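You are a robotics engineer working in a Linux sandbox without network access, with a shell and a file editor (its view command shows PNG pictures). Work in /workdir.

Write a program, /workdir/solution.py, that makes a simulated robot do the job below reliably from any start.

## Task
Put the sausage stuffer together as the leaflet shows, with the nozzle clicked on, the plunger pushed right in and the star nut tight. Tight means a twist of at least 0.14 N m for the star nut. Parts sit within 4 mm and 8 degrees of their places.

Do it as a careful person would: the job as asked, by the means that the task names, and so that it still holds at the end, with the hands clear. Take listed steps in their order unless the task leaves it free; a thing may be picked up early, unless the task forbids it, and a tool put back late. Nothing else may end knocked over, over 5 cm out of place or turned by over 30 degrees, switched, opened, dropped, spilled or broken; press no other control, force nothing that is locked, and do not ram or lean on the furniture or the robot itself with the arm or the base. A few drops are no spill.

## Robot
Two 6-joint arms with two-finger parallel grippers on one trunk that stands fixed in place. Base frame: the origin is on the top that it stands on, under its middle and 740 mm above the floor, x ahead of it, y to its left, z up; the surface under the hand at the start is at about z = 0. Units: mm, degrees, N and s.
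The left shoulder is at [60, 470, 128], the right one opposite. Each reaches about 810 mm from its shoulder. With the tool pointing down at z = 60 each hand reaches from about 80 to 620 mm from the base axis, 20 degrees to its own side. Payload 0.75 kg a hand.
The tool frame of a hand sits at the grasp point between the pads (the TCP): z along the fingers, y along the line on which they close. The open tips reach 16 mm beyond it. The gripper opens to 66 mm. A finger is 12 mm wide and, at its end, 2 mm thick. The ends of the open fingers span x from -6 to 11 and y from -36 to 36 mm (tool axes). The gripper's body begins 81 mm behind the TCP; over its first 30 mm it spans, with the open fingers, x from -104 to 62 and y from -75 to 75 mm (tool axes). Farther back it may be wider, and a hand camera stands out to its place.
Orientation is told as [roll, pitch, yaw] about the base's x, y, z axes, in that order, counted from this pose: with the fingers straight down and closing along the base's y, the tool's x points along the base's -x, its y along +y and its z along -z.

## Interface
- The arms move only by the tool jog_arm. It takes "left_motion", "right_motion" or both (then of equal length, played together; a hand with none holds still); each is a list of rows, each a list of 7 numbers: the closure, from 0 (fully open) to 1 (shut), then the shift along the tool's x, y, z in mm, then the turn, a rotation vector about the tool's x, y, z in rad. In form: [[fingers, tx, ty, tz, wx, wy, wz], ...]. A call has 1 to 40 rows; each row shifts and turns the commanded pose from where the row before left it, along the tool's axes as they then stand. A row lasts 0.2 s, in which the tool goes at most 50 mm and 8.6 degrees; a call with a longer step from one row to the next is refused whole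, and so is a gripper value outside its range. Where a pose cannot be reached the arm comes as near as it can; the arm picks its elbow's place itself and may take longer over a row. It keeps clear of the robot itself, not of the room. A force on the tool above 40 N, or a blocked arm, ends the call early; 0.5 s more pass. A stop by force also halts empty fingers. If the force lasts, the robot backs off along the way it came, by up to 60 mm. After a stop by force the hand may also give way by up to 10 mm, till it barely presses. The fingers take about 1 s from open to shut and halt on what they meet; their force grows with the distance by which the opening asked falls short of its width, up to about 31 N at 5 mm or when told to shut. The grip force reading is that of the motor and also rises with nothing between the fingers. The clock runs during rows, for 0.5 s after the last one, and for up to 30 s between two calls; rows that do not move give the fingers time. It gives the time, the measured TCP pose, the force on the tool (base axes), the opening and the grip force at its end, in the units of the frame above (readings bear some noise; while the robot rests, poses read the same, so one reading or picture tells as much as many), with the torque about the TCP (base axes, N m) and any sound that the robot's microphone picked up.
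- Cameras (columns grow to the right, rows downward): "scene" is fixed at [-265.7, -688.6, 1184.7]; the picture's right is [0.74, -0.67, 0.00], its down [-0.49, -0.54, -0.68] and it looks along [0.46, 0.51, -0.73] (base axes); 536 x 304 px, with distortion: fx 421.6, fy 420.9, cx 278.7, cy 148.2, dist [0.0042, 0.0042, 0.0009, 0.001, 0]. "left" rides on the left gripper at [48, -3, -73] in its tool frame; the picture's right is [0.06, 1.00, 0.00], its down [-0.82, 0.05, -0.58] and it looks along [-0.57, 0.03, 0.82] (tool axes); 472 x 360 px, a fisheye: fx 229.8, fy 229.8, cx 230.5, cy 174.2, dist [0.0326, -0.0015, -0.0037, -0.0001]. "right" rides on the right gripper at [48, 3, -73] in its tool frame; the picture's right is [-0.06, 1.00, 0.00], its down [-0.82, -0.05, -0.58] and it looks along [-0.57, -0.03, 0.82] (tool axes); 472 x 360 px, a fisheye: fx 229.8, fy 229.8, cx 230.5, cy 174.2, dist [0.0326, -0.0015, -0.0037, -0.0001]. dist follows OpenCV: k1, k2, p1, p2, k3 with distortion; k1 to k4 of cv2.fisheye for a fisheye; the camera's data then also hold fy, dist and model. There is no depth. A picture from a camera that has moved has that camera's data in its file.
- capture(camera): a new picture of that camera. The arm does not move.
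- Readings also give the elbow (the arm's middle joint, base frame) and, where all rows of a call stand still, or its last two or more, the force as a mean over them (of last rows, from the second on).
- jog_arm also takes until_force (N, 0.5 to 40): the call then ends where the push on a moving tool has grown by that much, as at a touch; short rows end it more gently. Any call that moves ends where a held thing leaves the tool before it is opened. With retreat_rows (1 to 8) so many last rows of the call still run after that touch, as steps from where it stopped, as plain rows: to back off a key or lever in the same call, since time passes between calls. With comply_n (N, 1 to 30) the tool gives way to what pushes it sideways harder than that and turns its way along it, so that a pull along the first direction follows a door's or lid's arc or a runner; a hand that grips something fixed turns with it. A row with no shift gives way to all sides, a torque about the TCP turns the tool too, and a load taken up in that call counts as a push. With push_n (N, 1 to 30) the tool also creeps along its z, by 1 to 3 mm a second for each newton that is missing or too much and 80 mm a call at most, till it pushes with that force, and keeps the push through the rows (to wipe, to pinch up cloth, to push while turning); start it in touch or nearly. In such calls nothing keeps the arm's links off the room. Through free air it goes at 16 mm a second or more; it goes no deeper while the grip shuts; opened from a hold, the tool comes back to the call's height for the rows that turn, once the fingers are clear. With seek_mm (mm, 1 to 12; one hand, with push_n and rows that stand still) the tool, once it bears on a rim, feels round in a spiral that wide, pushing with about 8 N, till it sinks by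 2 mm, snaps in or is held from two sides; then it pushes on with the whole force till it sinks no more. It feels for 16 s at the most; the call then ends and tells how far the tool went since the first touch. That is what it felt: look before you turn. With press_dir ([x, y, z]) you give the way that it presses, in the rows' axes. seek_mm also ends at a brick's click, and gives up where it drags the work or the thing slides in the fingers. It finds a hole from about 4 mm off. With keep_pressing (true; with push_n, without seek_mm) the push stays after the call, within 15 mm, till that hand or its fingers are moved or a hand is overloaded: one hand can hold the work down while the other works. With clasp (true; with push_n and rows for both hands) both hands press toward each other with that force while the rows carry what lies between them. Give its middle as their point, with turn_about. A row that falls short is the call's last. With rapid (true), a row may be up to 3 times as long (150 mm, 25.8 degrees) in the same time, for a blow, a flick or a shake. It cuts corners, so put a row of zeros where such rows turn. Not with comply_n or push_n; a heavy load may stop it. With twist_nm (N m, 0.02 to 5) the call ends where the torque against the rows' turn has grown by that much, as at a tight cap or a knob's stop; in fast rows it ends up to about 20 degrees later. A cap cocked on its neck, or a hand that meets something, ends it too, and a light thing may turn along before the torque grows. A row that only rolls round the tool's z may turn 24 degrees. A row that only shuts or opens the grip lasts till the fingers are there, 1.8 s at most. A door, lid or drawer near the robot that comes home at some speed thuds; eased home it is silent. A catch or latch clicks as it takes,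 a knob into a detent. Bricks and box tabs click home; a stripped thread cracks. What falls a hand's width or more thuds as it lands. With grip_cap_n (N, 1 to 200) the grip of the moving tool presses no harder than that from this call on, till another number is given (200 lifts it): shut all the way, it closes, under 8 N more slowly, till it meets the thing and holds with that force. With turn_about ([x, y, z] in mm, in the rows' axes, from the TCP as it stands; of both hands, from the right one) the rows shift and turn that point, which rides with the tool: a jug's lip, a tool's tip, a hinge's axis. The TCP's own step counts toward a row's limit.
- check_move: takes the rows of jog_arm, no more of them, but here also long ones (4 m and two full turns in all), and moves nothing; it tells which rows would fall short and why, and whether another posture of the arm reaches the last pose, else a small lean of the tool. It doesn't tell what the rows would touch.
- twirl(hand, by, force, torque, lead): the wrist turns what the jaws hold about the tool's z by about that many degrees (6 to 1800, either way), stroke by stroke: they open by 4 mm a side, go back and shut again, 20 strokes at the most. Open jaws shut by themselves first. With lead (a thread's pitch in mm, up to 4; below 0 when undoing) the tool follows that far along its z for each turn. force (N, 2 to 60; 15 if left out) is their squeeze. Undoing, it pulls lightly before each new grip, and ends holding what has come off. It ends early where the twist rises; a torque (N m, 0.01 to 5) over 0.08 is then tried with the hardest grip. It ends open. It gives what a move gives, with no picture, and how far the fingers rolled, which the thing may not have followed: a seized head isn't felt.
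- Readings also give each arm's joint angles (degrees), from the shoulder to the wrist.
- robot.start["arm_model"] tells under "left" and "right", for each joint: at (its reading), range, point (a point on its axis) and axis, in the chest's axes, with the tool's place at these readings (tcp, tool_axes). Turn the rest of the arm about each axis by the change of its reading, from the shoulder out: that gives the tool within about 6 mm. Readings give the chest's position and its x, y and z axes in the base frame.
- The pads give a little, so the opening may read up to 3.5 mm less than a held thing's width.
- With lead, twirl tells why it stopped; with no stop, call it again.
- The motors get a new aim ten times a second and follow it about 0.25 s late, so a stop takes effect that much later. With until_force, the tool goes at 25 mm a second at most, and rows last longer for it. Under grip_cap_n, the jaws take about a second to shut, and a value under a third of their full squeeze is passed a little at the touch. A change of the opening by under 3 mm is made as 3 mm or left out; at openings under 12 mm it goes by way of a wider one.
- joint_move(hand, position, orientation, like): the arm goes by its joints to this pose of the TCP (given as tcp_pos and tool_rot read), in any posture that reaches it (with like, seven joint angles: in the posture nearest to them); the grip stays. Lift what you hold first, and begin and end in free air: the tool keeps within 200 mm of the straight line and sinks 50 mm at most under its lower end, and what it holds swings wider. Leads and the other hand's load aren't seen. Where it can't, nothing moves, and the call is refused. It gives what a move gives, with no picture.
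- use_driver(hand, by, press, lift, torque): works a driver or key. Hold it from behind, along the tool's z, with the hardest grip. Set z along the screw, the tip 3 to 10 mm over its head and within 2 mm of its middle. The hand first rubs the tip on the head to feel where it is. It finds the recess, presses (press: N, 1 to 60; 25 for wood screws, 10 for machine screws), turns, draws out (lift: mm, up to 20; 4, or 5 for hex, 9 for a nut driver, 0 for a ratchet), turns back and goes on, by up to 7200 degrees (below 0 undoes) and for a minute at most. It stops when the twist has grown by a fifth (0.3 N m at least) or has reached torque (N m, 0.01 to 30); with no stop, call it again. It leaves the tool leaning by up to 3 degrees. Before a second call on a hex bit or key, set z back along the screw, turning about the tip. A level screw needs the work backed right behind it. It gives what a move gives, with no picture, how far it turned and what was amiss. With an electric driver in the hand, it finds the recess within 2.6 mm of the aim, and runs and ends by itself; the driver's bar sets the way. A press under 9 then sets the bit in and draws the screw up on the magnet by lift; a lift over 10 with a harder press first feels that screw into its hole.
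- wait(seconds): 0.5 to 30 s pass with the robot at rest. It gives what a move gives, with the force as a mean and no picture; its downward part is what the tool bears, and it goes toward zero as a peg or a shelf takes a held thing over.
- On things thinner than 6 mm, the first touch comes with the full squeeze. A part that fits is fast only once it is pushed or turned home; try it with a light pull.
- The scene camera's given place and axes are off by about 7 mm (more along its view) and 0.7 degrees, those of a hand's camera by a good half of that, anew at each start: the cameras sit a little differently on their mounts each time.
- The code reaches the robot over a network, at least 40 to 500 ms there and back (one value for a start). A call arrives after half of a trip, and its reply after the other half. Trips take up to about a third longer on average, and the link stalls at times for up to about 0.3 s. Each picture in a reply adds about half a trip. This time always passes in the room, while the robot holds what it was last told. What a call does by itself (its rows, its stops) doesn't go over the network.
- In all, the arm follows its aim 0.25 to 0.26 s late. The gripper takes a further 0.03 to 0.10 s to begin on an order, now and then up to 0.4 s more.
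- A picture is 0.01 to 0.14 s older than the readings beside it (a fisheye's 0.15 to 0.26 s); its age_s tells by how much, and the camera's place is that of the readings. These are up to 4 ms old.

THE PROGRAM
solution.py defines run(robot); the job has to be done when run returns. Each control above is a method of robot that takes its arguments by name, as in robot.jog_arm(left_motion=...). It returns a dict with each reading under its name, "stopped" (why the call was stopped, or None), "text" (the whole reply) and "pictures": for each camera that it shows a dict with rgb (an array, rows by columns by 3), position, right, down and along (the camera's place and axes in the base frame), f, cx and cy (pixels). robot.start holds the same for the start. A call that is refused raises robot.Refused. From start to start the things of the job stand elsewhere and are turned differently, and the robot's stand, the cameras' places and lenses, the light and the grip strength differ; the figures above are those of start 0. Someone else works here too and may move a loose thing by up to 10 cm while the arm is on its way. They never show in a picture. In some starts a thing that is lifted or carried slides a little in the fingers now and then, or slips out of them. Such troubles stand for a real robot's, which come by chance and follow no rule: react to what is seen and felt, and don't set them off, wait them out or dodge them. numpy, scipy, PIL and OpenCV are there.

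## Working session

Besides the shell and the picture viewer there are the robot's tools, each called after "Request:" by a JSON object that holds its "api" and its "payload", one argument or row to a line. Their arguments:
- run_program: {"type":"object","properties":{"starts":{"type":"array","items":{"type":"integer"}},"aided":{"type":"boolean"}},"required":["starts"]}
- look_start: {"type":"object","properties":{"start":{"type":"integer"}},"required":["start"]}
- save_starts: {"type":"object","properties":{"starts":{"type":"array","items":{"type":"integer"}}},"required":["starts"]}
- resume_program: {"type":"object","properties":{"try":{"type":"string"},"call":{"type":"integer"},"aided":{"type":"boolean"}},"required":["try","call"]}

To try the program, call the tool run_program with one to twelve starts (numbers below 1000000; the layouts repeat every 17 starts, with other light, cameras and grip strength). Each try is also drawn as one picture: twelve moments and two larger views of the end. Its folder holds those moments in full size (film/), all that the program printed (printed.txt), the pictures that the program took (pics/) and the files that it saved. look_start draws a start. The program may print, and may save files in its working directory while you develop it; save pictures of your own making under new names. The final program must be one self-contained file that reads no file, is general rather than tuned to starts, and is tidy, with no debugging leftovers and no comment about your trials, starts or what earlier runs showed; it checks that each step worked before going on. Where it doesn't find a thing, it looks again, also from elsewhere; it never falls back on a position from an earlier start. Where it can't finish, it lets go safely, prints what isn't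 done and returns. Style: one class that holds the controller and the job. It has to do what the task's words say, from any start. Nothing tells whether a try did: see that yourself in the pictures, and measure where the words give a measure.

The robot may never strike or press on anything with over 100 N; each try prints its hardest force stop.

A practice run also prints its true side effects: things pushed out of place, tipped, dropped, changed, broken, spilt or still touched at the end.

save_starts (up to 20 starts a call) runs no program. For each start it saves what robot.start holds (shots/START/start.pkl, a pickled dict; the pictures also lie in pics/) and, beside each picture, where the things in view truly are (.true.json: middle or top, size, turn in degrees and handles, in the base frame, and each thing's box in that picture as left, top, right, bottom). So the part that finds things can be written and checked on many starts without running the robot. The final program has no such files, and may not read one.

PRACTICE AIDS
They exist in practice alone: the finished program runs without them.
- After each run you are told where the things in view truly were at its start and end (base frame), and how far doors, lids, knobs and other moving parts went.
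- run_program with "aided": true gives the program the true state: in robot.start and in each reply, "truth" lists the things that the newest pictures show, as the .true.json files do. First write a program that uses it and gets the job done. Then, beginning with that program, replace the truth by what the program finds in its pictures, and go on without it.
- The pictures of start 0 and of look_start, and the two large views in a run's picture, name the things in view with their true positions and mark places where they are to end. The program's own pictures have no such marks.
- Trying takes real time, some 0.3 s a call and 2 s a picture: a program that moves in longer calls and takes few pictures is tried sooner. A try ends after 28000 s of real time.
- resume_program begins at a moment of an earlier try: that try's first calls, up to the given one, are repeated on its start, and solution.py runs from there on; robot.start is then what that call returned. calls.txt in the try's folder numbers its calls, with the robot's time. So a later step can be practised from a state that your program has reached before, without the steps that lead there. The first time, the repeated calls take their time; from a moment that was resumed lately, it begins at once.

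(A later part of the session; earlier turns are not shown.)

```bash
cd /workdir && cp solution.py tmp/solution_056.py && cat runs/0[3-5]*/dbg.txt | grep -o "heard: [a-z, ]*" | sort | uniq -c; for d in runs/0[3-5]*; do [ -f $d/dbg.txt ] && grep -q "MARK tighten_nut" $d/dbg.txt && grep "] stroke" $d/dbg.txt | tail -2 | awk '{printf "%s ", $5} END{printf "| "}'; done; echo; sed -n 1,40p solution.py
```

```text
     52 heard: snap
     11 heard: thud
      2 heard: thud, thud
0.64 0.5 | 0.56 0.46 | 0.4 0.31 | 0.41 0.58 | 0.41 0.52 | 0.33 0.53 | 0.27 0.57 | 0.64 0.68 | 0.22 0.5 | 0.57 0.58 | 0.23 0.43 | 0.59 0.4 | 0.49 0.61 | 0.32 0.56 | 0.34 0.67 | 0.34 0.49 | 0.41 0.56 | 0.36 0.45 | 0.56 0.54 | 0.58 0.47 | 0.69 0.59 | 0.34 0.43 | 0.5 0.54 | 0.36 0.8 | 0.28 0.43 | 0.52 0.44 | 0.51 0.68 | 0.41 0.44 | 0.27 0.4 | 0.33 0.61 | 0.28 0.53 | 0.24 0.58 | 0.41 0.41 | 0.37 0.5 | 0.58 0.34 | 0.32 0.41 | 0.46 0.52 | 0.59 0.47 | 0.26 0.44 | 0.52 0.41 | 0.45 0.46 | 0.61 0.55 | 0.43 0.43 | 0.51 0.47 | 0.65 0.7 | 0.59 0.72 | 
"""Puts the sausage stuffer together: barrel, nozzle, plunger, lever and star nut.

The parts are found by fitting outline models to the hand cameras' pictures. The stuffer's base
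serves as the calibration target for both arms. Units are mm, degrees, N and s; poses are 4 x 4
matrices in the robot's base frame unless told otherwise.
"""
import itertools
from types import SimpleNamespace as Record

import cv2
import numpy as np
from scipy.spatial import ConvexHull
from scipy.spatial.transform import Rotation

X, Y, Z = np.eye(3)


# ---------------------------------------------------------------- poses

def frame(rotation=np.eye(3), origin=(0, 0, 0)):
    pose = np.eye(4)
    pose[:3, :3], pose[:3, 3] = rotation, origin
    return pose


def shift(x=0.0, y=0.0, z=0.0):
    return frame(origin=(x, y, z))


def twist(step):
    """The pose given by a shift and a rotation vector (rad)."""
    return frame(cv2.Rodrigues(np.array(step[3:], float))[0], step[:3])


def untwist(pose):
    return np.r_[pose[:3, 3], Rotation.from_matrix(pose[:3, :3]).as_rotvec()]


def turn(axis, degrees):
    return twist(np.r_[0, 0, 0, axis * np.radians(degrees)])
```

Request:
{"api": "run_program", "payload": {
  "starts": [85,86,87,88,89,90,91,92]
}}

```text
start 85: the program ran to its end; ended at 603 s after 410 calls; force stops 10, the hardest at 56 N; side effects: st plunger is still touched; picture: runs/057_start85/film.png
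truly, at the start (base frame, mm): stuffer barrel middle [273.0, 259.0, 42.0], turned 10.0 degrees; plunger middle [308.0, -132.0, 33.0], turned -83.0 degrees; stuffer lever middle [570.0, -306.0, 8.0], turned -90.0 degrees; sausage nozzle middle [446.0, 379.0, 30.0], turned -141.0 degrees; star nut middle [448.0, 276.0, 11.0], turned 154.0 degrees; nozzle rest middle [444.0, 374.0, 13.0], turned -121.0 degrees; plunger rest middle [307.0, -124.0, 14.0], turned -83.0 degrees; barrel rest middle [269.0, 260.0, 15.0], turned -80.0 degrees; lever rest middle [561.0, -272.0, 8.0], turned 180.0 degrees; leaflet middle [703.0, 117.0, 133.0], turned -89.0 degrees; meat basin middle [680.0, 580.0, 36.0], turned -90.0 degrees
truly, at the end (base frame, mm): stuffer barrel middle [420.0, 117.0, 68.0], turned -1.0 degrees; plunger middle [317.0, -128.0, 113.0], turned -90.0 degrees; stuffer lever middle [570.0, -306.0, 8.0], turned -90.0 degrees; sausage nozzle middle [420.0, 224.0, 68.0], turned -15.0 degrees; plunger rest middle [307.0, -118.0, 14.0], turned -84.0 degrees; nozzle rest middle [443.0, 374.0, 13.0], turned -120.0 degrees; lever rest middle [561.0, -272.0, 8.0], turned 180.0 degrees; barrel rest middle [269.0, 260.0, 15.0], turned -80.0 degrees
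Setback while putting the plunger in: the plunger does not show in the fingers
Setback while putting the plunger in: the plunger does not show in the fingers
Setback while putting the plunger in: stopped in row 3 (right hand): the force on the tool passed its limit at 47 N (the readings are from after the stop); the commanded pose is now the measured one
Setback while putting the plunger in: the plunger does not show in the fingers
Setback while putting the plunger in: stopped in row 5 (right hand): the force on the tool passed its limit at 55 N (the readings are from after the stop); the commanded pose is now the measured one
Setback while putting the plunger in: the plunger does not show in the fingers
Setback while putting the plunger in: stopped in row 5 (right hand): the force on the tool passed its limit at 56 N (the readings are from after the stop); the commanded pose is now the measured one
Not done: putting the plunger in, pushing the plunger right in, putting the lever on, checking lever and plunger, starting the nut, tightening the nut, checking the nozzle again, checking lever and plunger again
Setback while clearing the hands: stopped in row 4 (right hand): the force on the tool passed its limit at 51 N (the readings are from after the stop); the commanded pose is now the measured one
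Setback while clearing the hands: stopped in row 5 (right hand): the force on the tool passed its limit at 50 N (the readings are from after the stop); the commanded pose is now the measured one
Setback while clearing the hands: stopped in row 4 (right hand): the force on the tool passed its limit at 53 N (the readings are from after the stop); the commanded pose is now the measured one
Setback while clearing the hands: stopped in row 5 (right hand): the force on the tool passed its limit at 53 N (the readings are from after the stop); the commanded pose is now the measured one
Setback while clearing the hands: stopped in row 5 (right hand): the force on the tool passed its limit at 53 N (the readings are from after the stop); the commanded pose is now the measured one
Setback while clearing the hands: stopped in row 5 (right hand): the force on the tool passed its limit at 54 N (the readings are from after the stop); the commanded pose is now the measured one
Setback while clearing the hands: stopped in row 4 (right hand): the force on the tool passed its limit at 51 N (the readings are from after the stop); the commanded pose is now the measured one

start 86: the program ran to its end; ended at 1488 s after 902 calls; force stops 0; side effects: none; picture: runs/057_start86/film.png
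truly, at the start (base frame, mm): stuffer barrel middle [238.0, 155.0, 42.0], turned 30.0 degrees; plunger middle [207.0, -64.0, 33.0], turned -109.0 degrees; stuffer lever middle [388.0, -239.0, 8.0], turned -69.0 degrees; sausage nozzle middle [289.0, 354.0, 30.0], turned -108.0 degrees; star nut middle [447.0, 273.0, 11.0], turned 78.0 degrees; nozzle rest middle [289.0, 348.0, 13.0], turned -88.0 degrees; plunger rest middle [210.0, -57.0, 14.0], turned -109.0 degrees; lever rest middle [411.0, -235.0, 8.0], turned -169.0 degrees; barrel rest middle [234.0, 155.0, 15.0], turned -60.0 degrees; leaflet middle [693.0, -14.0, 133.0], turned -89.0 degrees; meat basin middle [680.0, 580.0, 36.0], turned -90.0 degrees
truly, at the end (base frame, mm): stuffer barrel middle [420.0, 119.0, 68.0], turned -1.0 degrees; plunger middle [420.0, 58.0, 68.0], turned -90.0 degrees; stuffer lever middle [399.0, -21.0, 78.0], turned 144.0 degrees; sausage nozzle middle [420.0, 225.0, 68.0], turned -1.0 degrees; star nut middle [490.0, -85.0, 93.0], turned -152.0 degrees; nozzle rest middle [286.0, 349.0, 13.0], turned -90.0 degrees; lever rest middle [411.0, -235.0, 8.0], turned -169.0 degrees; barrel rest middle [234.0, 155.0, 15.0], turned -60.0 degrees
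Setback while moving the nut aside: the nut has moved
The stuffer is put together.

start 87: the program ran to its end; ended at 1664 s after 1139 calls; force stops 0; side effects: none; picture: runs/057_start87/film.png
truly, at the start (base frame, mm): stuffer barrel middle [192.0, 253.0, 42.0], turned 30.0 degrees; plunger middle [279.0, -96.0, 33.0], turned -53.0 degrees; stuffer lever middle [455.0, -230.0, 8.0], turned -106.0 degrees; sausage nozzle middle [327.0, 401.0, 30.0], turned -75.0 degrees; star nut middle [550.0, 393.0, 11.0], turned -100.0 degrees; plunger rest middle [274.0, -90.0, 14.0], turned -53.0 degrees; nozzle rest middle [330.0, 397.0, 13.0], turned -55.0 degrees; barrel rest middle [188.0, 253.0, 15.0], turned -60.0 degrees; lever rest middle [496.0, -181.0, 8.0], turned -160.0 degrees
truly, at the end (base frame, mm): stuffer barrel middle [419.0, 219.0, 68.0], turned -1.0 degrees; plunger middle [420.0, 158.0, 68.0], turned -90.0 degrees; stuffer lever middle [401.0, 80.0, 78.0], turned 144.0 degrees; sausage nozzle middle [419.0, 325.0, 68.0], turned -178.0 degrees; star nut middle [490.0, 15.0, 93.0], turned -90.0 degrees; nozzle rest middle [330.0, 397.0, 13.0], turned -55.0 degrees; barrel rest middle [189.0, 253.0, 15.0], turned -59.0 degrees; lever rest middle [495.0, -181.0, 8.0], turned -160.0 degrees; plunger rest middle [273.0, -91.0, 14.0], turned -53.0 degrees
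Setback while putting the lever on: stopped in row 6 (left hand): the held thing left the tool; the commanded pose is now the measured one
Setback while putting the lever on: the left arm falls short
Setback while putting the lever on: the left arm falls short
Setback while putting the lever on: the left arm falls short
Setback while putting the lever on: stopped in row 7 (left hand): the held thing left the tool; the commanded pose is now the measured one
Setback while putting the lever on: stopped in row 6 (left hand): the held thing left the tool; the commanded pose is now the measured one
The stuffer is put together.

start 88: the program ran to its end; ended at 1466 s after 1004 calls; force stops 0; side effects: none; picture: runs/057_start88/film.png
truly, at the start (base frame, mm): stuffer barrel middle [271.0, 120.0, 42.0], turned 2.0 degrees; plunger middle [296.0, -127.0, 33.0], turned -96.0 degrees; stuffer lever middle [434.0, -319.0, 6.0], turned 108.0 degrees; sausage nozzle middle [367.0, 385.0, 30.0], turned -99.0 degrees; star nut middle [489.0, 254.0, 11.0], turned -128.0 degrees; barrel rest middle [267.0, 121.0, 15.0], turned -88.0 degrees; plunger rest middle [297.0, -119.0, 14.0], turned -96.0 degrees; nozzle rest middle [368.0, 380.0, 13.0], turned -79.0 degrees; leaflet middle [681.0, 48.0, 133.0], turned -81.0 degrees; lever rest middle [546.0, -272.0, 8.0], turned 175.0 degrees
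truly, at the end (base frame, mm): stuffer barrel middle [420.0, 119.0, 68.0], turned -1.0 degrees; plunger middle [420.0, 58.0, 68.0], turned -90.0 degrees; stuffer lever middle [400.0, -21.0, 78.0], turned 144.0 degrees; sausage nozzle middle [420.0, 225.0, 68.0], turned -3.0 degrees; star nut middle [490.0, -85.0, 93.0], turned -149.0 degrees; nozzle rest middle [368.0, 380.0, 13.0], turned -79.0 degrees; lever rest middle [546.0, -272.0, 8.0], turned 175.0 degrees; plunger rest middle [296.0, -119.0, 14.0], turned -97.0 degrees; barrel rest middle [267.0, 121.0, 15.0], turned -88.0 degrees
Setback while seating the barrel: the barrel's collar rests on the cradle
The stuffer is put together.

start 89: the program ran to its end; ended at 214 s after 127 calls; force stops 0; side effects: none; picture: runs/057_start89/film.png
truly, at the start (base frame, mm): stuffer barrel middle [100.0, 159.0, 42.0], turned 22.0 degrees; plunger middle [123.0, -172.0, 33.0], turned -117.0 degrees; stuffer lever middle [394.0, -205.0, 6.0], turned -175.0 degrees; sausage nozzle middle [195.0, 370.0, 30.0], turned -108.0 degrees; star nut middle [376.0, 300.0, 11.0], turned 18.0 degrees; nozzle rest middle [195.0, 364.0, 13.0], turned -88.0 degrees; leaflet middle [608.0, 157.0, 133.0], turned -90.0 degrees; lever rest middle [380.0, -290.0, 8.0], turned 180.0 degrees; barrel rest middle [96.0, 159.0, 15.0], turned -68.0 degrees; meat basin middle [580.0, 580.0, 36.0], turned -90.0 degrees
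truly, at the end (base frame, mm): stuffer barrel middle [100.0, 159.0, 42.0], turned 22.0 degrees; plunger middle [123.0, -172.0, 33.0], turned -117.0 degrees; stuffer lever middle [394.0, -205.0, 6.0], turned -175.0 degrees; sausage nozzle middle [195.0, 370.0, 30.0], turned -108.0 degrees; star nut middle [376.0, 300.0, 11.0], turned 18.0 degrees; nozzle rest middle [195.0, 364.0, 13.0], turned -88.0 degrees; lever rest middle [380.0, -290.0, 8.0], turned 180.0 degrees; meat basin middle [580.0, 580.0, 36.0], turned -90.0 degrees; plunger rest middle [126.0, -165.0, 14.0], turned -117.0 degrees; barrel rest middle [96.0, 159.0, 15.0], turned -68.0 degrees
Setback while seating the barrel: the barrel lies out of reach
Setback while seating the barrel: the barrel lies out of reach
Setback while seating the barrel: the barrel lies out of reach
Setback while seating the barrel: the barrel lies out of reach
Setback while seating the barrel: the barrel lies out of reach
Setback while seating the barrel: the barrel lies out of reach
Setback while seating the barrel: the barrel lies out of reach
Not done: seating the barrel, moving the nut aside, clicking the nozzle on, checking the nozzle, putting the plunger in, pushing the plunger right in, putting the lever on, checking lever and plunger, starting the nut, tightening the nut, checking the nozzle again, checking lever and plunger again

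start 90: the program ran to its end; ended at 1643 s after 1058 calls; force stops 0; side effects: none; picture: runs/057_start90/film.png
truly, at the start (base frame, mm): stuffer barrel middle [147.0, 215.0, 42.0], turned 33.0 degrees; plunger middle [250.0, -101.0, 33.0], turned -94.0 degrees; stuffer lever middle [415.0, -196.0, 8.0], turned 88.0 degrees; sausage nozzle middle [243.0, 424.0, 30.0], turned -145.0 degrees; star nut middle [377.0, 412.0, 11.0], turned -124.0 degrees; nozzle rest middle [239.0, 419.0, 13.0], turned -125.0 degrees; barrel rest middle [143.0, 215.0, 15.0], turned -57.0 degrees; leaflet middle [589.0, 257.0, 133.0], turned -82.0 degrees; lever rest middle [430.0, -240.0, 8.0], turned -180.0 degrees
truly, at the end (base frame, mm): stuffer barrel middle [369.0, 169.0, 68.0], turned -1.0 degrees; plunger middle [370.0, 109.0, 68.0], turned -90.0 degrees; stuffer lever middle [351.0, 30.0, 78.0], turned 143.0 degrees; sausage nozzle middle [369.0, 275.0, 68.0], turned 177.0 degrees; star nut middle [440.0, -35.0, 93.0], turned -25.0 degrees; nozzle rest middle [239.0, 418.0, 13.0], turned -131.0 degrees; lever rest middle [430.0, -240.0, 8.0], turned -180.0 degrees; barrel rest middle [143.0, 215.0, 15.0], turned -57.0 degrees; leaflet middle [589.0, 257.0, 133.0], turned -82.0 degrees; plunger rest middle [250.0, -94.0, 14.0], turned -93.0 degrees
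The stuffer is put together.

start 91: the program ran to its end; ended at 1490 s after 924 calls; force stops 0; side effects: none; picture: runs/057_start91/film.png
truly, at the start (base frame, mm): stuffer barrel middle [224.0, 174.0, 42.0], turned 21.0 degrees; plunger middle [223.0, -130.0, 33.0], turned -115.0 degrees; stuffer lever middle [480.0, -390.0, 8.0], turned -141.0 degrees; sausage nozzle middle [268.0, 372.0, 30.0], turned -141.0 degrees; star nut middle [458.0, 276.0, 11.0], turned 172.0 degrees; plunger rest middle [226.0, -123.0, 14.0], turned -115.0 degrees; nozzle rest middle [265.0, 367.0, 13.0], turned -121.0 degrees; barrel rest middle [220.0, 174.0, 15.0], turned -69.0 degrees; leaflet middle [662.0, 73.0, 133.0], turned -83.0 degrees
truly, at the end (base frame, mm): stuffer barrel middle [419.0, 119.0, 68.0], turned -1.0 degrees; plunger middle [420.0, 58.0, 68.0], turned -90.0 degrees; stuffer lever middle [402.0, -19.0, 78.0], turned 142.0 degrees; sausage nozzle middle [419.0, 225.0, 68.0], turned -2.0 degrees; star nut middle [490.0, -85.0, 93.0], turned -29.0 degrees; nozzle rest middle [264.0, 368.0, 13.0], turned -125.0 degrees; barrel rest middle [220.0, 174.0, 15.0], turned -69.0 degrees; lever rest middle [551.0, -314.0, 8.0], turned -167.0 degrees; plunger rest middle [226.0, -123.0, 14.0], turned -115.0 degrees
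Setback while starting the nut: the nut has moved
The stuffer is put together.

start 92: the program ran to its end; ended at 1438 s after 812 calls; force stops 0; side effects: none; picture: runs/057_start92/film.png
truly, at the start (base frame, mm): stuffer barrel middle [227.0, 212.0, 42.0], turned 33.0 degrees; plunger middle [199.0, -20.0, 33.0], turned -66.0 degrees; stuffer lever middle [431.0, -126.0, 6.0], turned -136.0 degrees; sausage nozzle middle [463.0, 399.0, 30.0], turned -146.0 degrees; star nut middle [547.0, 420.0, 11.0], turned -43.0 degrees; barrel rest middle [223.0, 212.0, 15.0], turned -57.0 degrees; nozzle rest middle [460.0, 395.0, 13.0], turned -126.0 degrees
truly, at the end (base frame, mm): stuffer barrel middle [420.0, 219.0, 68.0], turned -1.0 degrees; plunger middle [420.0, 158.0, 68.0], turned -90.0 degrees; stuffer lever middle [400.0, 80.0, 78.0], turned 144.0 degrees; sausage nozzle middle [420.0, 325.0, 68.0], turned -171.0 degrees; star nut middle [490.0, 15.0, 93.0], turned -28.0 degrees; nozzle rest middle [460.0, 395.0, 13.0], turned -126.0 degrees; barrel rest middle [223.0, 212.0, 15.0], turned -57.0 degrees; lever rest middle [485.0, -195.0, 8.0], turned -178.0 degrees
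The stuffer is put together.
```

```bash
cd /workdir && ls && wc -l src/*.py && cat src/g_hand.py
```

```text
__pycache__
at.sh
dbg.txt
lg.sh
mk.sh
pics
runs
shots
solution.py
src
st.sh
start0
tmp
   79 src/a_geo.py
  125 src/b_shape.py
  162 src/c_find.py
  113 src/c_things.py
  162 src/c_vision.py
   79 src/d_arm.py
  185 src/e_motion.py
  136 src/f_look.py
  380 src/g_hand.py
  370 src/h_job.py
 1791 total

    def survey(self):
        """Looks over the table for all parts, so that the hands keep clear of them."""
        views = [self.look(hand, (*spot, 0), 330, slant=20) for hand, spot in LOOKOUTS]
        for name, part in PARTS.items():
            found = search(name, part.heights, views, self.hiders())
            if found:
                self.places[name] = found.pose
                self.note(name, found.pose[:3, 3], heading(found.pose[:, 0]), found.support)

    def locate(self, name):
        """Searches for a loose part, first where it was last, till it shows in the middle of a picture."""
        hint, heights = self.places.pop(name, None), PARTS[name].heights
        lookouts = [(hand, spot + self.chance.uniform(-70, 70, 2)) for hand, spot in 2 * LOOKOUTS]
        if hint is not None:
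            lookouts.sort(key=lambda lookout: np.linalg.norm(lookout[1] - hint[:2, 3]))
            heights += (hint[2, 3],) * int(hint[2, 3] > heights[-1] + 10)
        for count in range(2 * len(lookouts)):
            if hint is None and not lookouts:
                break
            hand, spot = lookouts.pop(0) if hint is None else ("left" if hint[1, 3] > 0 else "right", hint[:2, 3])
            way = np.r_[spot, 0] - SHOULDER[hand]
            if hint is not None and PARTS[name].sides == 1:    # a long part fits between the fingers lengthwise
                way = hint[:3, 0] * np.sign(hint[:3, 0] @ way)
            swing, slant = min(count, 3) * self.chance.uniform(-10, 10), 15
            if hint is not None and name == "lever" and count > 1:    # on its edge it hardly shows from above
                swing, slant = self.chance.choice((-60, 60)), 40
            view = self.look(hand, (*spot, 0), 300, heading(way) + swing, slant)
            found = search(name, heights, [view], self.hiders())
            hint = found.pose if found else None
            if found: self.note("located", view, found, name)  # self.note(
            if found and np.linalg.norm(hint[:2, 3] - spot) < 40:
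                self.places[name], self.wood = hint, top_view([view], "wood", 4, [])
                return
        raise Setback(f"the {name} was not found")

    def orient(self, *hands):
        """Measures these hands against the base, and what they hold against them. Gives the views."""
        views = []
        for hand in hands:
            view = self.snap(hand)
            model = view.pose
            view.slack = view.slack + spread(1.5, 0.4)
            if self.sight_base(view, learn=False):
                self.arms[hand].bias = view.pose @ inv(model)
                self.note("bias", dd(inv(self.tool(hand)) @ self.arms[hand].bias @ self.tool(hand)))
            views.append(view)
        if self.arms[hands[0]].load:
            self.gauge(hands[0], views)
        return views

    def measure(self, name, views, doubt):
        """Measures a part that stands near its known place, and tells whether it was there."""
        found = match(SHAPES[name], self.places[name], views, self.hiders(name) + self.loads(), doubt)
        self.note("part", views, found, name, dd(inv(self.seat(name)) @ found.pose))
        if found.support > 0.5 and found.weight > 15:
            self.places[name] = found.pose
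        return found.support > 0.5 and found.weight > 15

    # ------------------------------------------------------------ taking and holding

    def fingers(self, hand, width):
        """Opens or shuts the grip to this width."""
        arm = self.arms[hand]
        arm.closure = 1 - width / OPENING
        self.reading = self.robot.jog_arm(**{hand + "_motion": [[arm.closure, 0, 0, 0, 0, 0, 0]] * 3})

    def holds(self, name, hand, goals=()):
        """The tool's poses on a part with which a hand can bring it to these poses, the best first."""
        part, options = PARTS[name], []
        facings = [part.facing] if goals or part.sides > 1 else [0, 180]
        for spot, facing, lean in itertools.product(part.spots, facings, range(-10, 41, 5)):
            hold = holding(spot, facing, lean, part.depth)
            cost = abs(spot - part.spots[0]) / 30 + ((lean - part.lean) / 15) ** 2
            options.append(Record(hold=hold, cost=cost + max((self.strain(hand, goal @ hold) for goal in goals), default=0)))
        return sorted((option for option in options if option.cost < np.inf), key=lambda option: option.cost)

    def grips(self, name, hand, place, holds, rolls=(0,)):
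        """The ways in which a hand reaches a part at this place with these holds, the best first.

        `take` is the tool's pose on the lying part; it differs from `hold` by a turn that the part's symmetry allows.
        """
        part, plans = PARTS[name], []
        for option, roll, side in itertools.product(holds, rolls, range(part.sides)):
            take = turn(Z, 360 * side / part.sides) @ turn(X, roll) @ option.hold
            cost = option.cost + (roll / (15 if part.round else 4)) ** 2 + max(self.strain(hand, shift(z=z) @ place @ take) for z in (0, 60))
            if cost < np.inf:
                plans.append(Record(cost=cost, hold=option.hold, take=take, tool=place @ take))
        return sorted(plans, key=lambda plan: plan.cost)

    def first_clear(self, name, hand, plans, least, later=()):
        """The first of these grips that leaves the hand so many mm of room, and more toward the `later` things; or None."""
        gape = PARTS[name].gape
        return next((plan for plan in plans if apart(hand_shapes(plan.tool, gape), later) > least + 12
                     and self.clearance(hand, plan.tool, gape, name, -least - 4) > least), None)

    def plan_grip(self, name, hand, holds, later=()):
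        """The best way to take a part from where it lies with one of these holds, or None."""
        part, place = PARTS[name], self.places[name]
        plans = self.grips(name, hand, place, holds, range(-30, 31, 5) if part.round else range(-20, 21, 5))
        feet = [TIP + (x, side * y, 0) for x in (-8, 0, 8) for y in np.linspace(part.width / 2 + 4, part.gape / 2 + 6, 3) for side in (1, -1)]
        for plan in plans if place[2, 3] - part.depth < 16 else ():
            plan.cost += 20 * plan_at(self.wood, apply(plan.tool, feet)).mean()
        plans = sorted(plans, key=lambda plan: plan.cost + self.wary * self.chance.uniform(0, 2))[:80]
        return self.first_clear(name, hand, plans[:30], 6, later) or self.first_clear(name, hand, plans, -4, later)

    def spot(self, name, hand, doubt):
        """Measures a lying part again from where the hand stands, and makes sure that it shows no better elsewhere."""
        view, hiders = self.snap(hand), self.hiders(name)
        found = recognise(name, self.places[name], view, hiders, doubt)
        self.note("spot", view, found, name)
        rival = PARTS[name].sides == 1 and found.support < 0.8 and search(name, [found.pose[2, 3]], [view], hiders)
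        outdone = rival and rival.support > found.support + 0.08 and np.linalg.norm((rival.pose - found.pose)[:3, 3]) > 10
        sunken = apply(found.pose, SHAPES[name].skin)[:, 2].min() < -8
        fallen = name in TOPPLERS and tilt_of(found.pose) > FALLEN    # it is seen from the side, in the hand's shadow
        if outdone or sunken or found.weight < 12 or found.support + 0.4 * found.likeness < (0.65 if fallen else 0.82):
            raise Setback(f"the {name} has moved")
        self.places[name] = found.pose

    def hover(self, name, hand, tool):
        """Brings the open hand over the pose in which it is to take a part, and measures the part from there."""
        self.fingers(hand, OPENING)
        self.travel(hand, raised(hand, tool, self.places[name][2, 3] + 85))
        self.spot(name, hand, spread((6, 5, 5), (0.1 if PARTS[name].round else 3, 2, 3)))

    def grasp(self, name, hand, take, gape, width):
        """Lowers the hovering hand to a pose in the part's axes, watching the part, and shuts it on that width."""
        self.fingers(hand, gape)
        for height in (38, 4):
            tool = self.places[name] @ take
            goal = shift(*height * unit(Z - tool[2, 1] * tool[:3, 1])) @ tool    # the way down lies midway between the fingers
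            self.glide(hand, goal, speed=15)
            self.settle(hand, goal, TIP, (1.0, 1.5))
            self.spot(name, hand, spread(2, (0.1 if PARTS[name].round else 1.5, 1, 1.5)))
        self.arms[hand].touching = True
        self.settle(hand, self.places[name] @ take, TIP, (1.2, 0.8), tries=6)
        if apply(self.tool(hand), TIP)[2] > apply(self.places[name] @ take, TIP)[2] + 4:
            raise Setback(f"the fingers land on something by the {name}")
        self.fingers(hand, 0)
        self.note("shut", self.reading[hand + "_grip_width"], self.reading[hand + "_finger_force"], dd(inv(self.places[name] @ take) @ self.tool(hand)))
        if abs(self.reading[hand + "_grip_width"] - width) > 5:
            raise Setback(f"the {name} is not between the fingers")

    def take_up(self, name, hand, pose, height):
        """Lifts the part that the hand has shut on, and that lies in this pose."""
        arm, here = self.arms[hand], self.tool(hand)
        if arm.source is None or pose[2, 3] < BORE_Z - 10:    # what comes off the base is not to be laid back there
            arm.source = here
        del self.places[name]
        arm.load, arm.grip, arm.touching = name, inv(here) @ pose, False
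        arm.grip[1, 3] = 0
        self.glide(hand, shift(z=height) @ here, speed=15)

    def pick(self, name, hand, plan, holds):
        """Takes a part and lifts it. The plan is made anew, with one of these holds, once the hand has seen it closely."""
        self.note("plan", plan.cost, dd(plan.hold), dd(plan.take))
        self.hover(name, hand, plan.tool)
        first, plan = plan, self.plan_grip(name, hand, holds) or plan
        if angle(first.tool[:3, 1], plan.tool[:3, 1]) > 45:
            self.hover(name, hand, plan.tool)
        self.note("replan", plan.cost, dd(plan.hold), dd(plan.take))
        self.grasp(name, hand, plan.take, PARTS[name].gape, PARTS[name].width)
        self.take_up(name, hand, self.places[name] @ plan.take @ inv(plan.hold), 60)
        self.gauge(hand, [self.snap(hand)])

    def gripping(self, hand):
        return abs(self.reading[hand + "_grip_width"] - PARTS[self.arms[hand].load].width) < 5

    def gauge(self, hand, views):
        """Measures how the held part sits in the fingers."""
        arm = self.arms[hand]
        part, pose = PARTS[arm.load], self.tool(hand) @ arm.grip
        if not self.gripping(hand):
            raise Setback(f"the {arm.load} has slipped out")
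        if len(views) == 1:
            views[0].slack = np.zeros((6, 6))
        slip = spread((2.5, 1, 2.5), (0.1 if part.round else 1, 3, 1 if part.sides == 1 else 6))
        found = match(SHAPES[arm.load], pose, views, self.hiders(), slip)
        self.note("gauge", views, found, arm.load, self.reading[hand + "_grip_width"], dd(inv(pose) @ found.pose))
        if found.support < 0.7:
            farther = match(SHAPES[arm.load], pose, views, self.hiders(), 9 * slip)
            self.note("gauge9", views, farther, arm.load, self.reading[hand + "_grip_width"], dd(inv(pose) @ farther.pose))
            found = farther if farther.support > found.support + 0.06 else found
        if found.support < part.shows:
            raise Setback(f"the {arm.load} does not show in the fingers")
        arm.grip = inv(self.tool(hand)) @ found.pose

    def held(self, hand, seat):
        """The held part's pose in the axes of a seat."""
        return inv(seat) @ self.tool(hand) @ self.arms[hand].grip

    def bring(self, hand, goal, point=(0, 0, 0), within=(0.7, 1.5)):
        """Brings a point of the held part to where it is in this pose."""
        grip = self.arms[hand].grip
        if np.linalg.norm(apply(self.held(hand, goal), point) - point) > 5:
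            self.glide(hand, goal @ inv(grip), speed=10)
        self.settle(hand, goal @ inv(grip), apply(grip, point), within)
        self.note("bring", dd(self.held(hand, goal)), apply(self.held(hand, goal), point) - point, self.reading[hand + "_force"])

    def release(self, hand, width=None):
        """Lets go of the held part and draws the hand up from it."""
        arm, here = self.arms[hand], self.tool(hand)
        name, arm.load = arm.load, None
        self.places[name] = here @ arm.grip
        self.press(hand, here, TIP, np.zeros(3))
        self.fingers(hand, width or PARTS[name].gape)
        if abs(here[2, 1]) > 0.3:    # one finger lies under the part
            self.glide(hand, here @ shift(z=-25), speed=8)
        self.withdraw(hand)

    def withdraw(self, hand):
        """Draws a hand straight up into free air, where it opens if it is empty."""
        arm, here = self.arms[hand], self.tool(hand)
        arm.touching, arm.way_out = False, None
        self.glide(hand, raised(hand, here, min(here[2, 3] + 70, 170)), speed=12)
        if not arm.load:
            self.fingers(hand, OPENING)

    def bare_poses(self, name, hands):
        """Poses for a part on the bare table, with their margins: between the arms for two hands, else on the hand's own side."""
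        part, poses = PARTS[name], []
        middle = np.array([290, 320 * np.mean([SIDE[hand] for hand in hands]), 0])
        views = [self.look(hand, middle + ahead * X, 380, slant=20) for hand, ahead in zip(hands, (-40, 40))]
        self.wood = np.maximum(self.wood, top_view(views, "wood", 4, []))
        bare = cv2.morphologyEx(np.uint8(top_view(views, "table", 0, self.hiders(name)) > 0.4), cv2.MORPH_CLOSE, np.ones((3, 3)))
        room = cv2.distanceTransform(bare, cv2.DIST_L2, 3) * CELL
        for x, y in middle[:2] + list(itertools.product(range(-165, 166, 15), range(-150, 151, 15))):
            for yaw in range(0, 360 // part.sides, 15) if plan_at(room, (x, y))[0] > 30 else ():
                pose = shift(x, y, -SHAPES[name].skin[:, 2].min()) @ turn(Z, yaw)
                poses.append((pose, min(plan_at(room, apply(pose, SHAPES[name].skin[::3])).min(), plan_at(room, (x, y))[0] - 25)))
        return [(pose, margin) for pose, margin in poses if margin > 5]

    def free_spot(self, name, giver, gives, taker, takes, later=()):
        """The giver's grip on a part at a free spot, where the taker can have it with one of its holds."""
        poses, options = self.bare_poses(name, (giver, taker)), []
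        for k in self.chance.permutation(len(poses))[:2400 // PARTS[name].sides]:
            pose, margin = poses[k]
            given = self.grips(name, giver, pose, gives)
            taken = given and self.grips(name, taker, pose, takes)
            if taken:
                options.append((40 / margin + given[0].cost + taken[0].cost, given[:15], taken[:15]))
        for least in (9, 0):
            for _, given, taken in sorted(options, key=lambda option: option[0])[:120]:
                plan = self.first_clear(name, giver, given, least)
                if plan and self.first_clear(name, taker, taken, least, later):
                    self.note("relay", _, least, dd(plan.tool @ inv(plan.hold)), dd(plan.hold))
                    return plan
        raise Setback(f"there is no room to lay the {name} down")

    def tilts(self, name, hand, level, facing):
        """The tool's poses, by their tilt about the x of a level frame, in which a hand can hold a fallen part there."""
        poses = {}
        for tilt in range(-45, 46, 5):
            pose = level @ turn(X, tilt) @ holding(0, facing, 0, 3)
            wrist = apply(pose, WRIST.skin[::5])
            if (max(self.strain(hand, shift(z=z) @ pose) for z in (0, 60)) < 6
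                    and (wrist[:, 2] > np.where(plan_at(self.wood, wrist) > 0.5, REST_HEIGHT, 8)).all()
                    and self.clearance(hand, pose, TOPPLERS[name].gape, name, -8) > 6):
                poses[tilt] = pose
        return poses

    def roll_back(self, name):
        """Takes a fallen part and rolls it toward the right way up. Where there is too little room, it goes to a free spot."""
        part, place = TOPPLERS[name], self.places[name]
        fall = tilt_of(place)
        level = shift(*apply(place, part.point)) @ turn(Z, heading(np.cross(Z, place[:3, 2]) if fall < 160 else place[:3, 0]))
        starts, hand, facing = max(((self.tilts(name, hand, level, facing), hand, facing) for hand in SIDE for facing in part.facings),
                                   key=lambda option: len(option[0]))
        ends, cramped = starts, not starts or max(starts) - min(starts) < min(fall - 15, 60)
        self.note("roll", hand, facing, list(starts))
        if cramped and name == "plunger":    # it cannot be carried by its head, but its rod is square
            self.places[name] = min((place @ turn(X, roll) for roll in (0, 90, -90)), key=tilt_of)
            heads = [Record(hold=holding(part.point[0], facing, 0, 3), cost=0.0) for facing in part.facings]
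            return self.move_aside(name, "right", heads)
        if not starts:
            raise Setback(f"the {name} has fallen out of reach")
        if cramped:    # a hand tilts best sideways, at half its reach
            spots = [pose[:3, 3] for pose, _ in sorted(self.bare_poses(name, (hand,)), key=lambda spot: -spot[1])[::4]]
            levels = [shift(*spot[:2], level[2, 3]) @ turn(Z, heading(spot - SHOULDER[hand]) + yaw) for spot in spots for yaw in (0, 180)
                      if 310 < np.linalg.norm((spot - SHOULDER[hand])[:2]) < 460]
            ends = max([starts, *(self.tilts(name, hand, level, facing) for level in levels[:30])], key=len)
        start, end = starts[max(starts)], ends[min(ends, key=lambda tilt: abs(fall + tilt - max(starts)))]
        end = shift(z=max(0, -apply(end @ inv(start) @ place, SHAPES[name].skin)[:, 2].min())) @ end
        self.note("rolling", max(starts), list(ends), end[:3, 3])
        self.hover(name, hand, start)
        self.grasp(name, hand, inv(place) @ start, part.gape, part.width)
        self.take_up(name, hand, self.places[name], 14)
        if ends is not starts:
            self.travel(hand, shift(z=50) @ end)
        self.glide(hand, shift(z=14) @ end, speed=15, point=TIP)
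        self.sink(hand, TIP, apply(end, TIP)[2] - 1, 2)
        self.release(hand, part.gape)

    def attitude(self, name):
        """Looks at a lying part closely from several sides, and gives its fit."""
        place, hiders = self.places[name], self.hiders(name)
        middle, hand = place[:3, 3], "left" if place[1, 3] > 0 else "right"
        outward = middle - SHOULDER[hand]
        along = heading(place[:3, 0] * np.sign(place[:3, 0] @ outward))
        if name == "plunger":
            views = [self.look(hand, apply(place, PIN), 170, along + swing, 25) for swing in (-20, 20)]
        elif name == "lever":
            views = [self.look(hand, middle, 210, along + swing, 45) for swing in (-50, 50)]
        else:
            views = [self.look(hand, middle, 150, heading(outward) + swing, slant) for swing, slant in ((-45, 45), (0, 10), (45, 45))]
        found = {"plunger": plunger_attitude, "lever": lever_attitude, "nut": nut_attitude}[name](place, views, hiders)
        self.note("attitude", views, Record(**{"weight": 0, **vars(found)}), name, tilt_of(found.pose))
        return found

    def find(self, name):
        """Finds a loose part. The lever may lean, and after a setback any part may have fallen over; then it is set right."""
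        for _ in range(6):
            self.locate(name)
            if not (name == "lever" or self.wary and name in TOPPLERS) or self.places[name][2, 3] > BORE_Z:
                return
            found = self.attitude(name)
            if found.support < TOPPLERS[name].shows:
                del self.places[name]
                continue
            self.places[name] = found.pose
            if tilt_of(found.pose) < FALLEN:
                return
            self.roll_back(name)
        raise Setback(f"the {name} does not lie the right way up")

    def fetch(self, name, hand, goals):
        """Gets a part into a hand, so that it can bring it to these poses; if need be, the other hand passes it on."""
        arm, other, holds = self.arms[hand], OTHER[hand], self.holds(name, hand, goals)
        if not holds:
            raise Setback(f"the place of the {name} is out of reach")
        if arm.load:
            self.gauge(hand, [self.snap(hand)])
            if max(self.strain(hand, goal @ inv(arm.grip)) for goal in goals) < np.inf:
                return
        self.empty_hands()
        for _ in range(3):
            self.find(name)
            plan = self.plan_grip(name, hand, holds)
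            if plan and (plan.cost < holds[0].cost + 10 or not self.plan_grip(name, other, self.holds(name, other))):
                return self.pick(name, hand, plan, holds)
            self.pass_on(name, other, hand, holds)
        raise Setback(f"the {name} cannot be passed on")

    def pass_on(self, name, hand, taker, holds, later=()):
        """Lays a part on a free spot of the table, where the taker can have it with one of these holds."""
        arm = self.arms[hand]
        plans = filter(None, (self.plan_grip(name, hand, [option]) for option in self.holds(name, hand)))
        plans = sorted(plans, key=lambda plan: plan.cost)[:10]
        if not plans:
            raise Setback(f"the {name} lies out of reach")
        spot = self.free_spot(name, hand, plans, taker, holds[:8], later)
        plan, pose = next(plan for plan in plans if plan.hold is spot.hold), spot.tool @ inv(spot.hold)
        self.pick(name, hand, plan, [plan])
        self.travel(hand, shift(z=65) @ pose @ inv(arm.grip))
        self.orient(hand)
        self.lay_down(hand, pose @ inv(arm.grip))

    def move_aside(self, name, hand, holds, later=()):
        """Moves a part to a free spot on this hand's side; from beyond its reach, the other hand brings it halfway."""
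        if self.plan_grip(name, hand, self.holds(name, hand)):
            self.pass_on(name, hand, hand, holds, later)
        else:
            self.pass_on(name, OTHER[hand], hand, self.holds(name, hand))

    def lay_down(self, hand, tool):
        """Lowers the held part on the table, where it lies when the tool is at this pose, and lets it go."""
        arm = self.arms[hand]
        pose = tool @ arm.grip
        self.bring(hand, shift(z=45) @ pose, within=(3, 4))
        self.bring(hand, shift(z=7) @ pose, within=(3, 3))
        self.sink(hand, arm.grip[:3, 3], pose[2, 3] - 2, 2)
        self.note("laid", dd(self.held(hand, pose)))
        self.release(hand)

    def empty_hands(self):
        """Lays what the hands hold back where it was taken from."""
        for hand, arm in self.arms.items():
            if arm.load:
                self.travel(hand, raised(hand, arm.source, arm.source[2, 3] + 65))
                self.lay_down(hand, arm.source)
```

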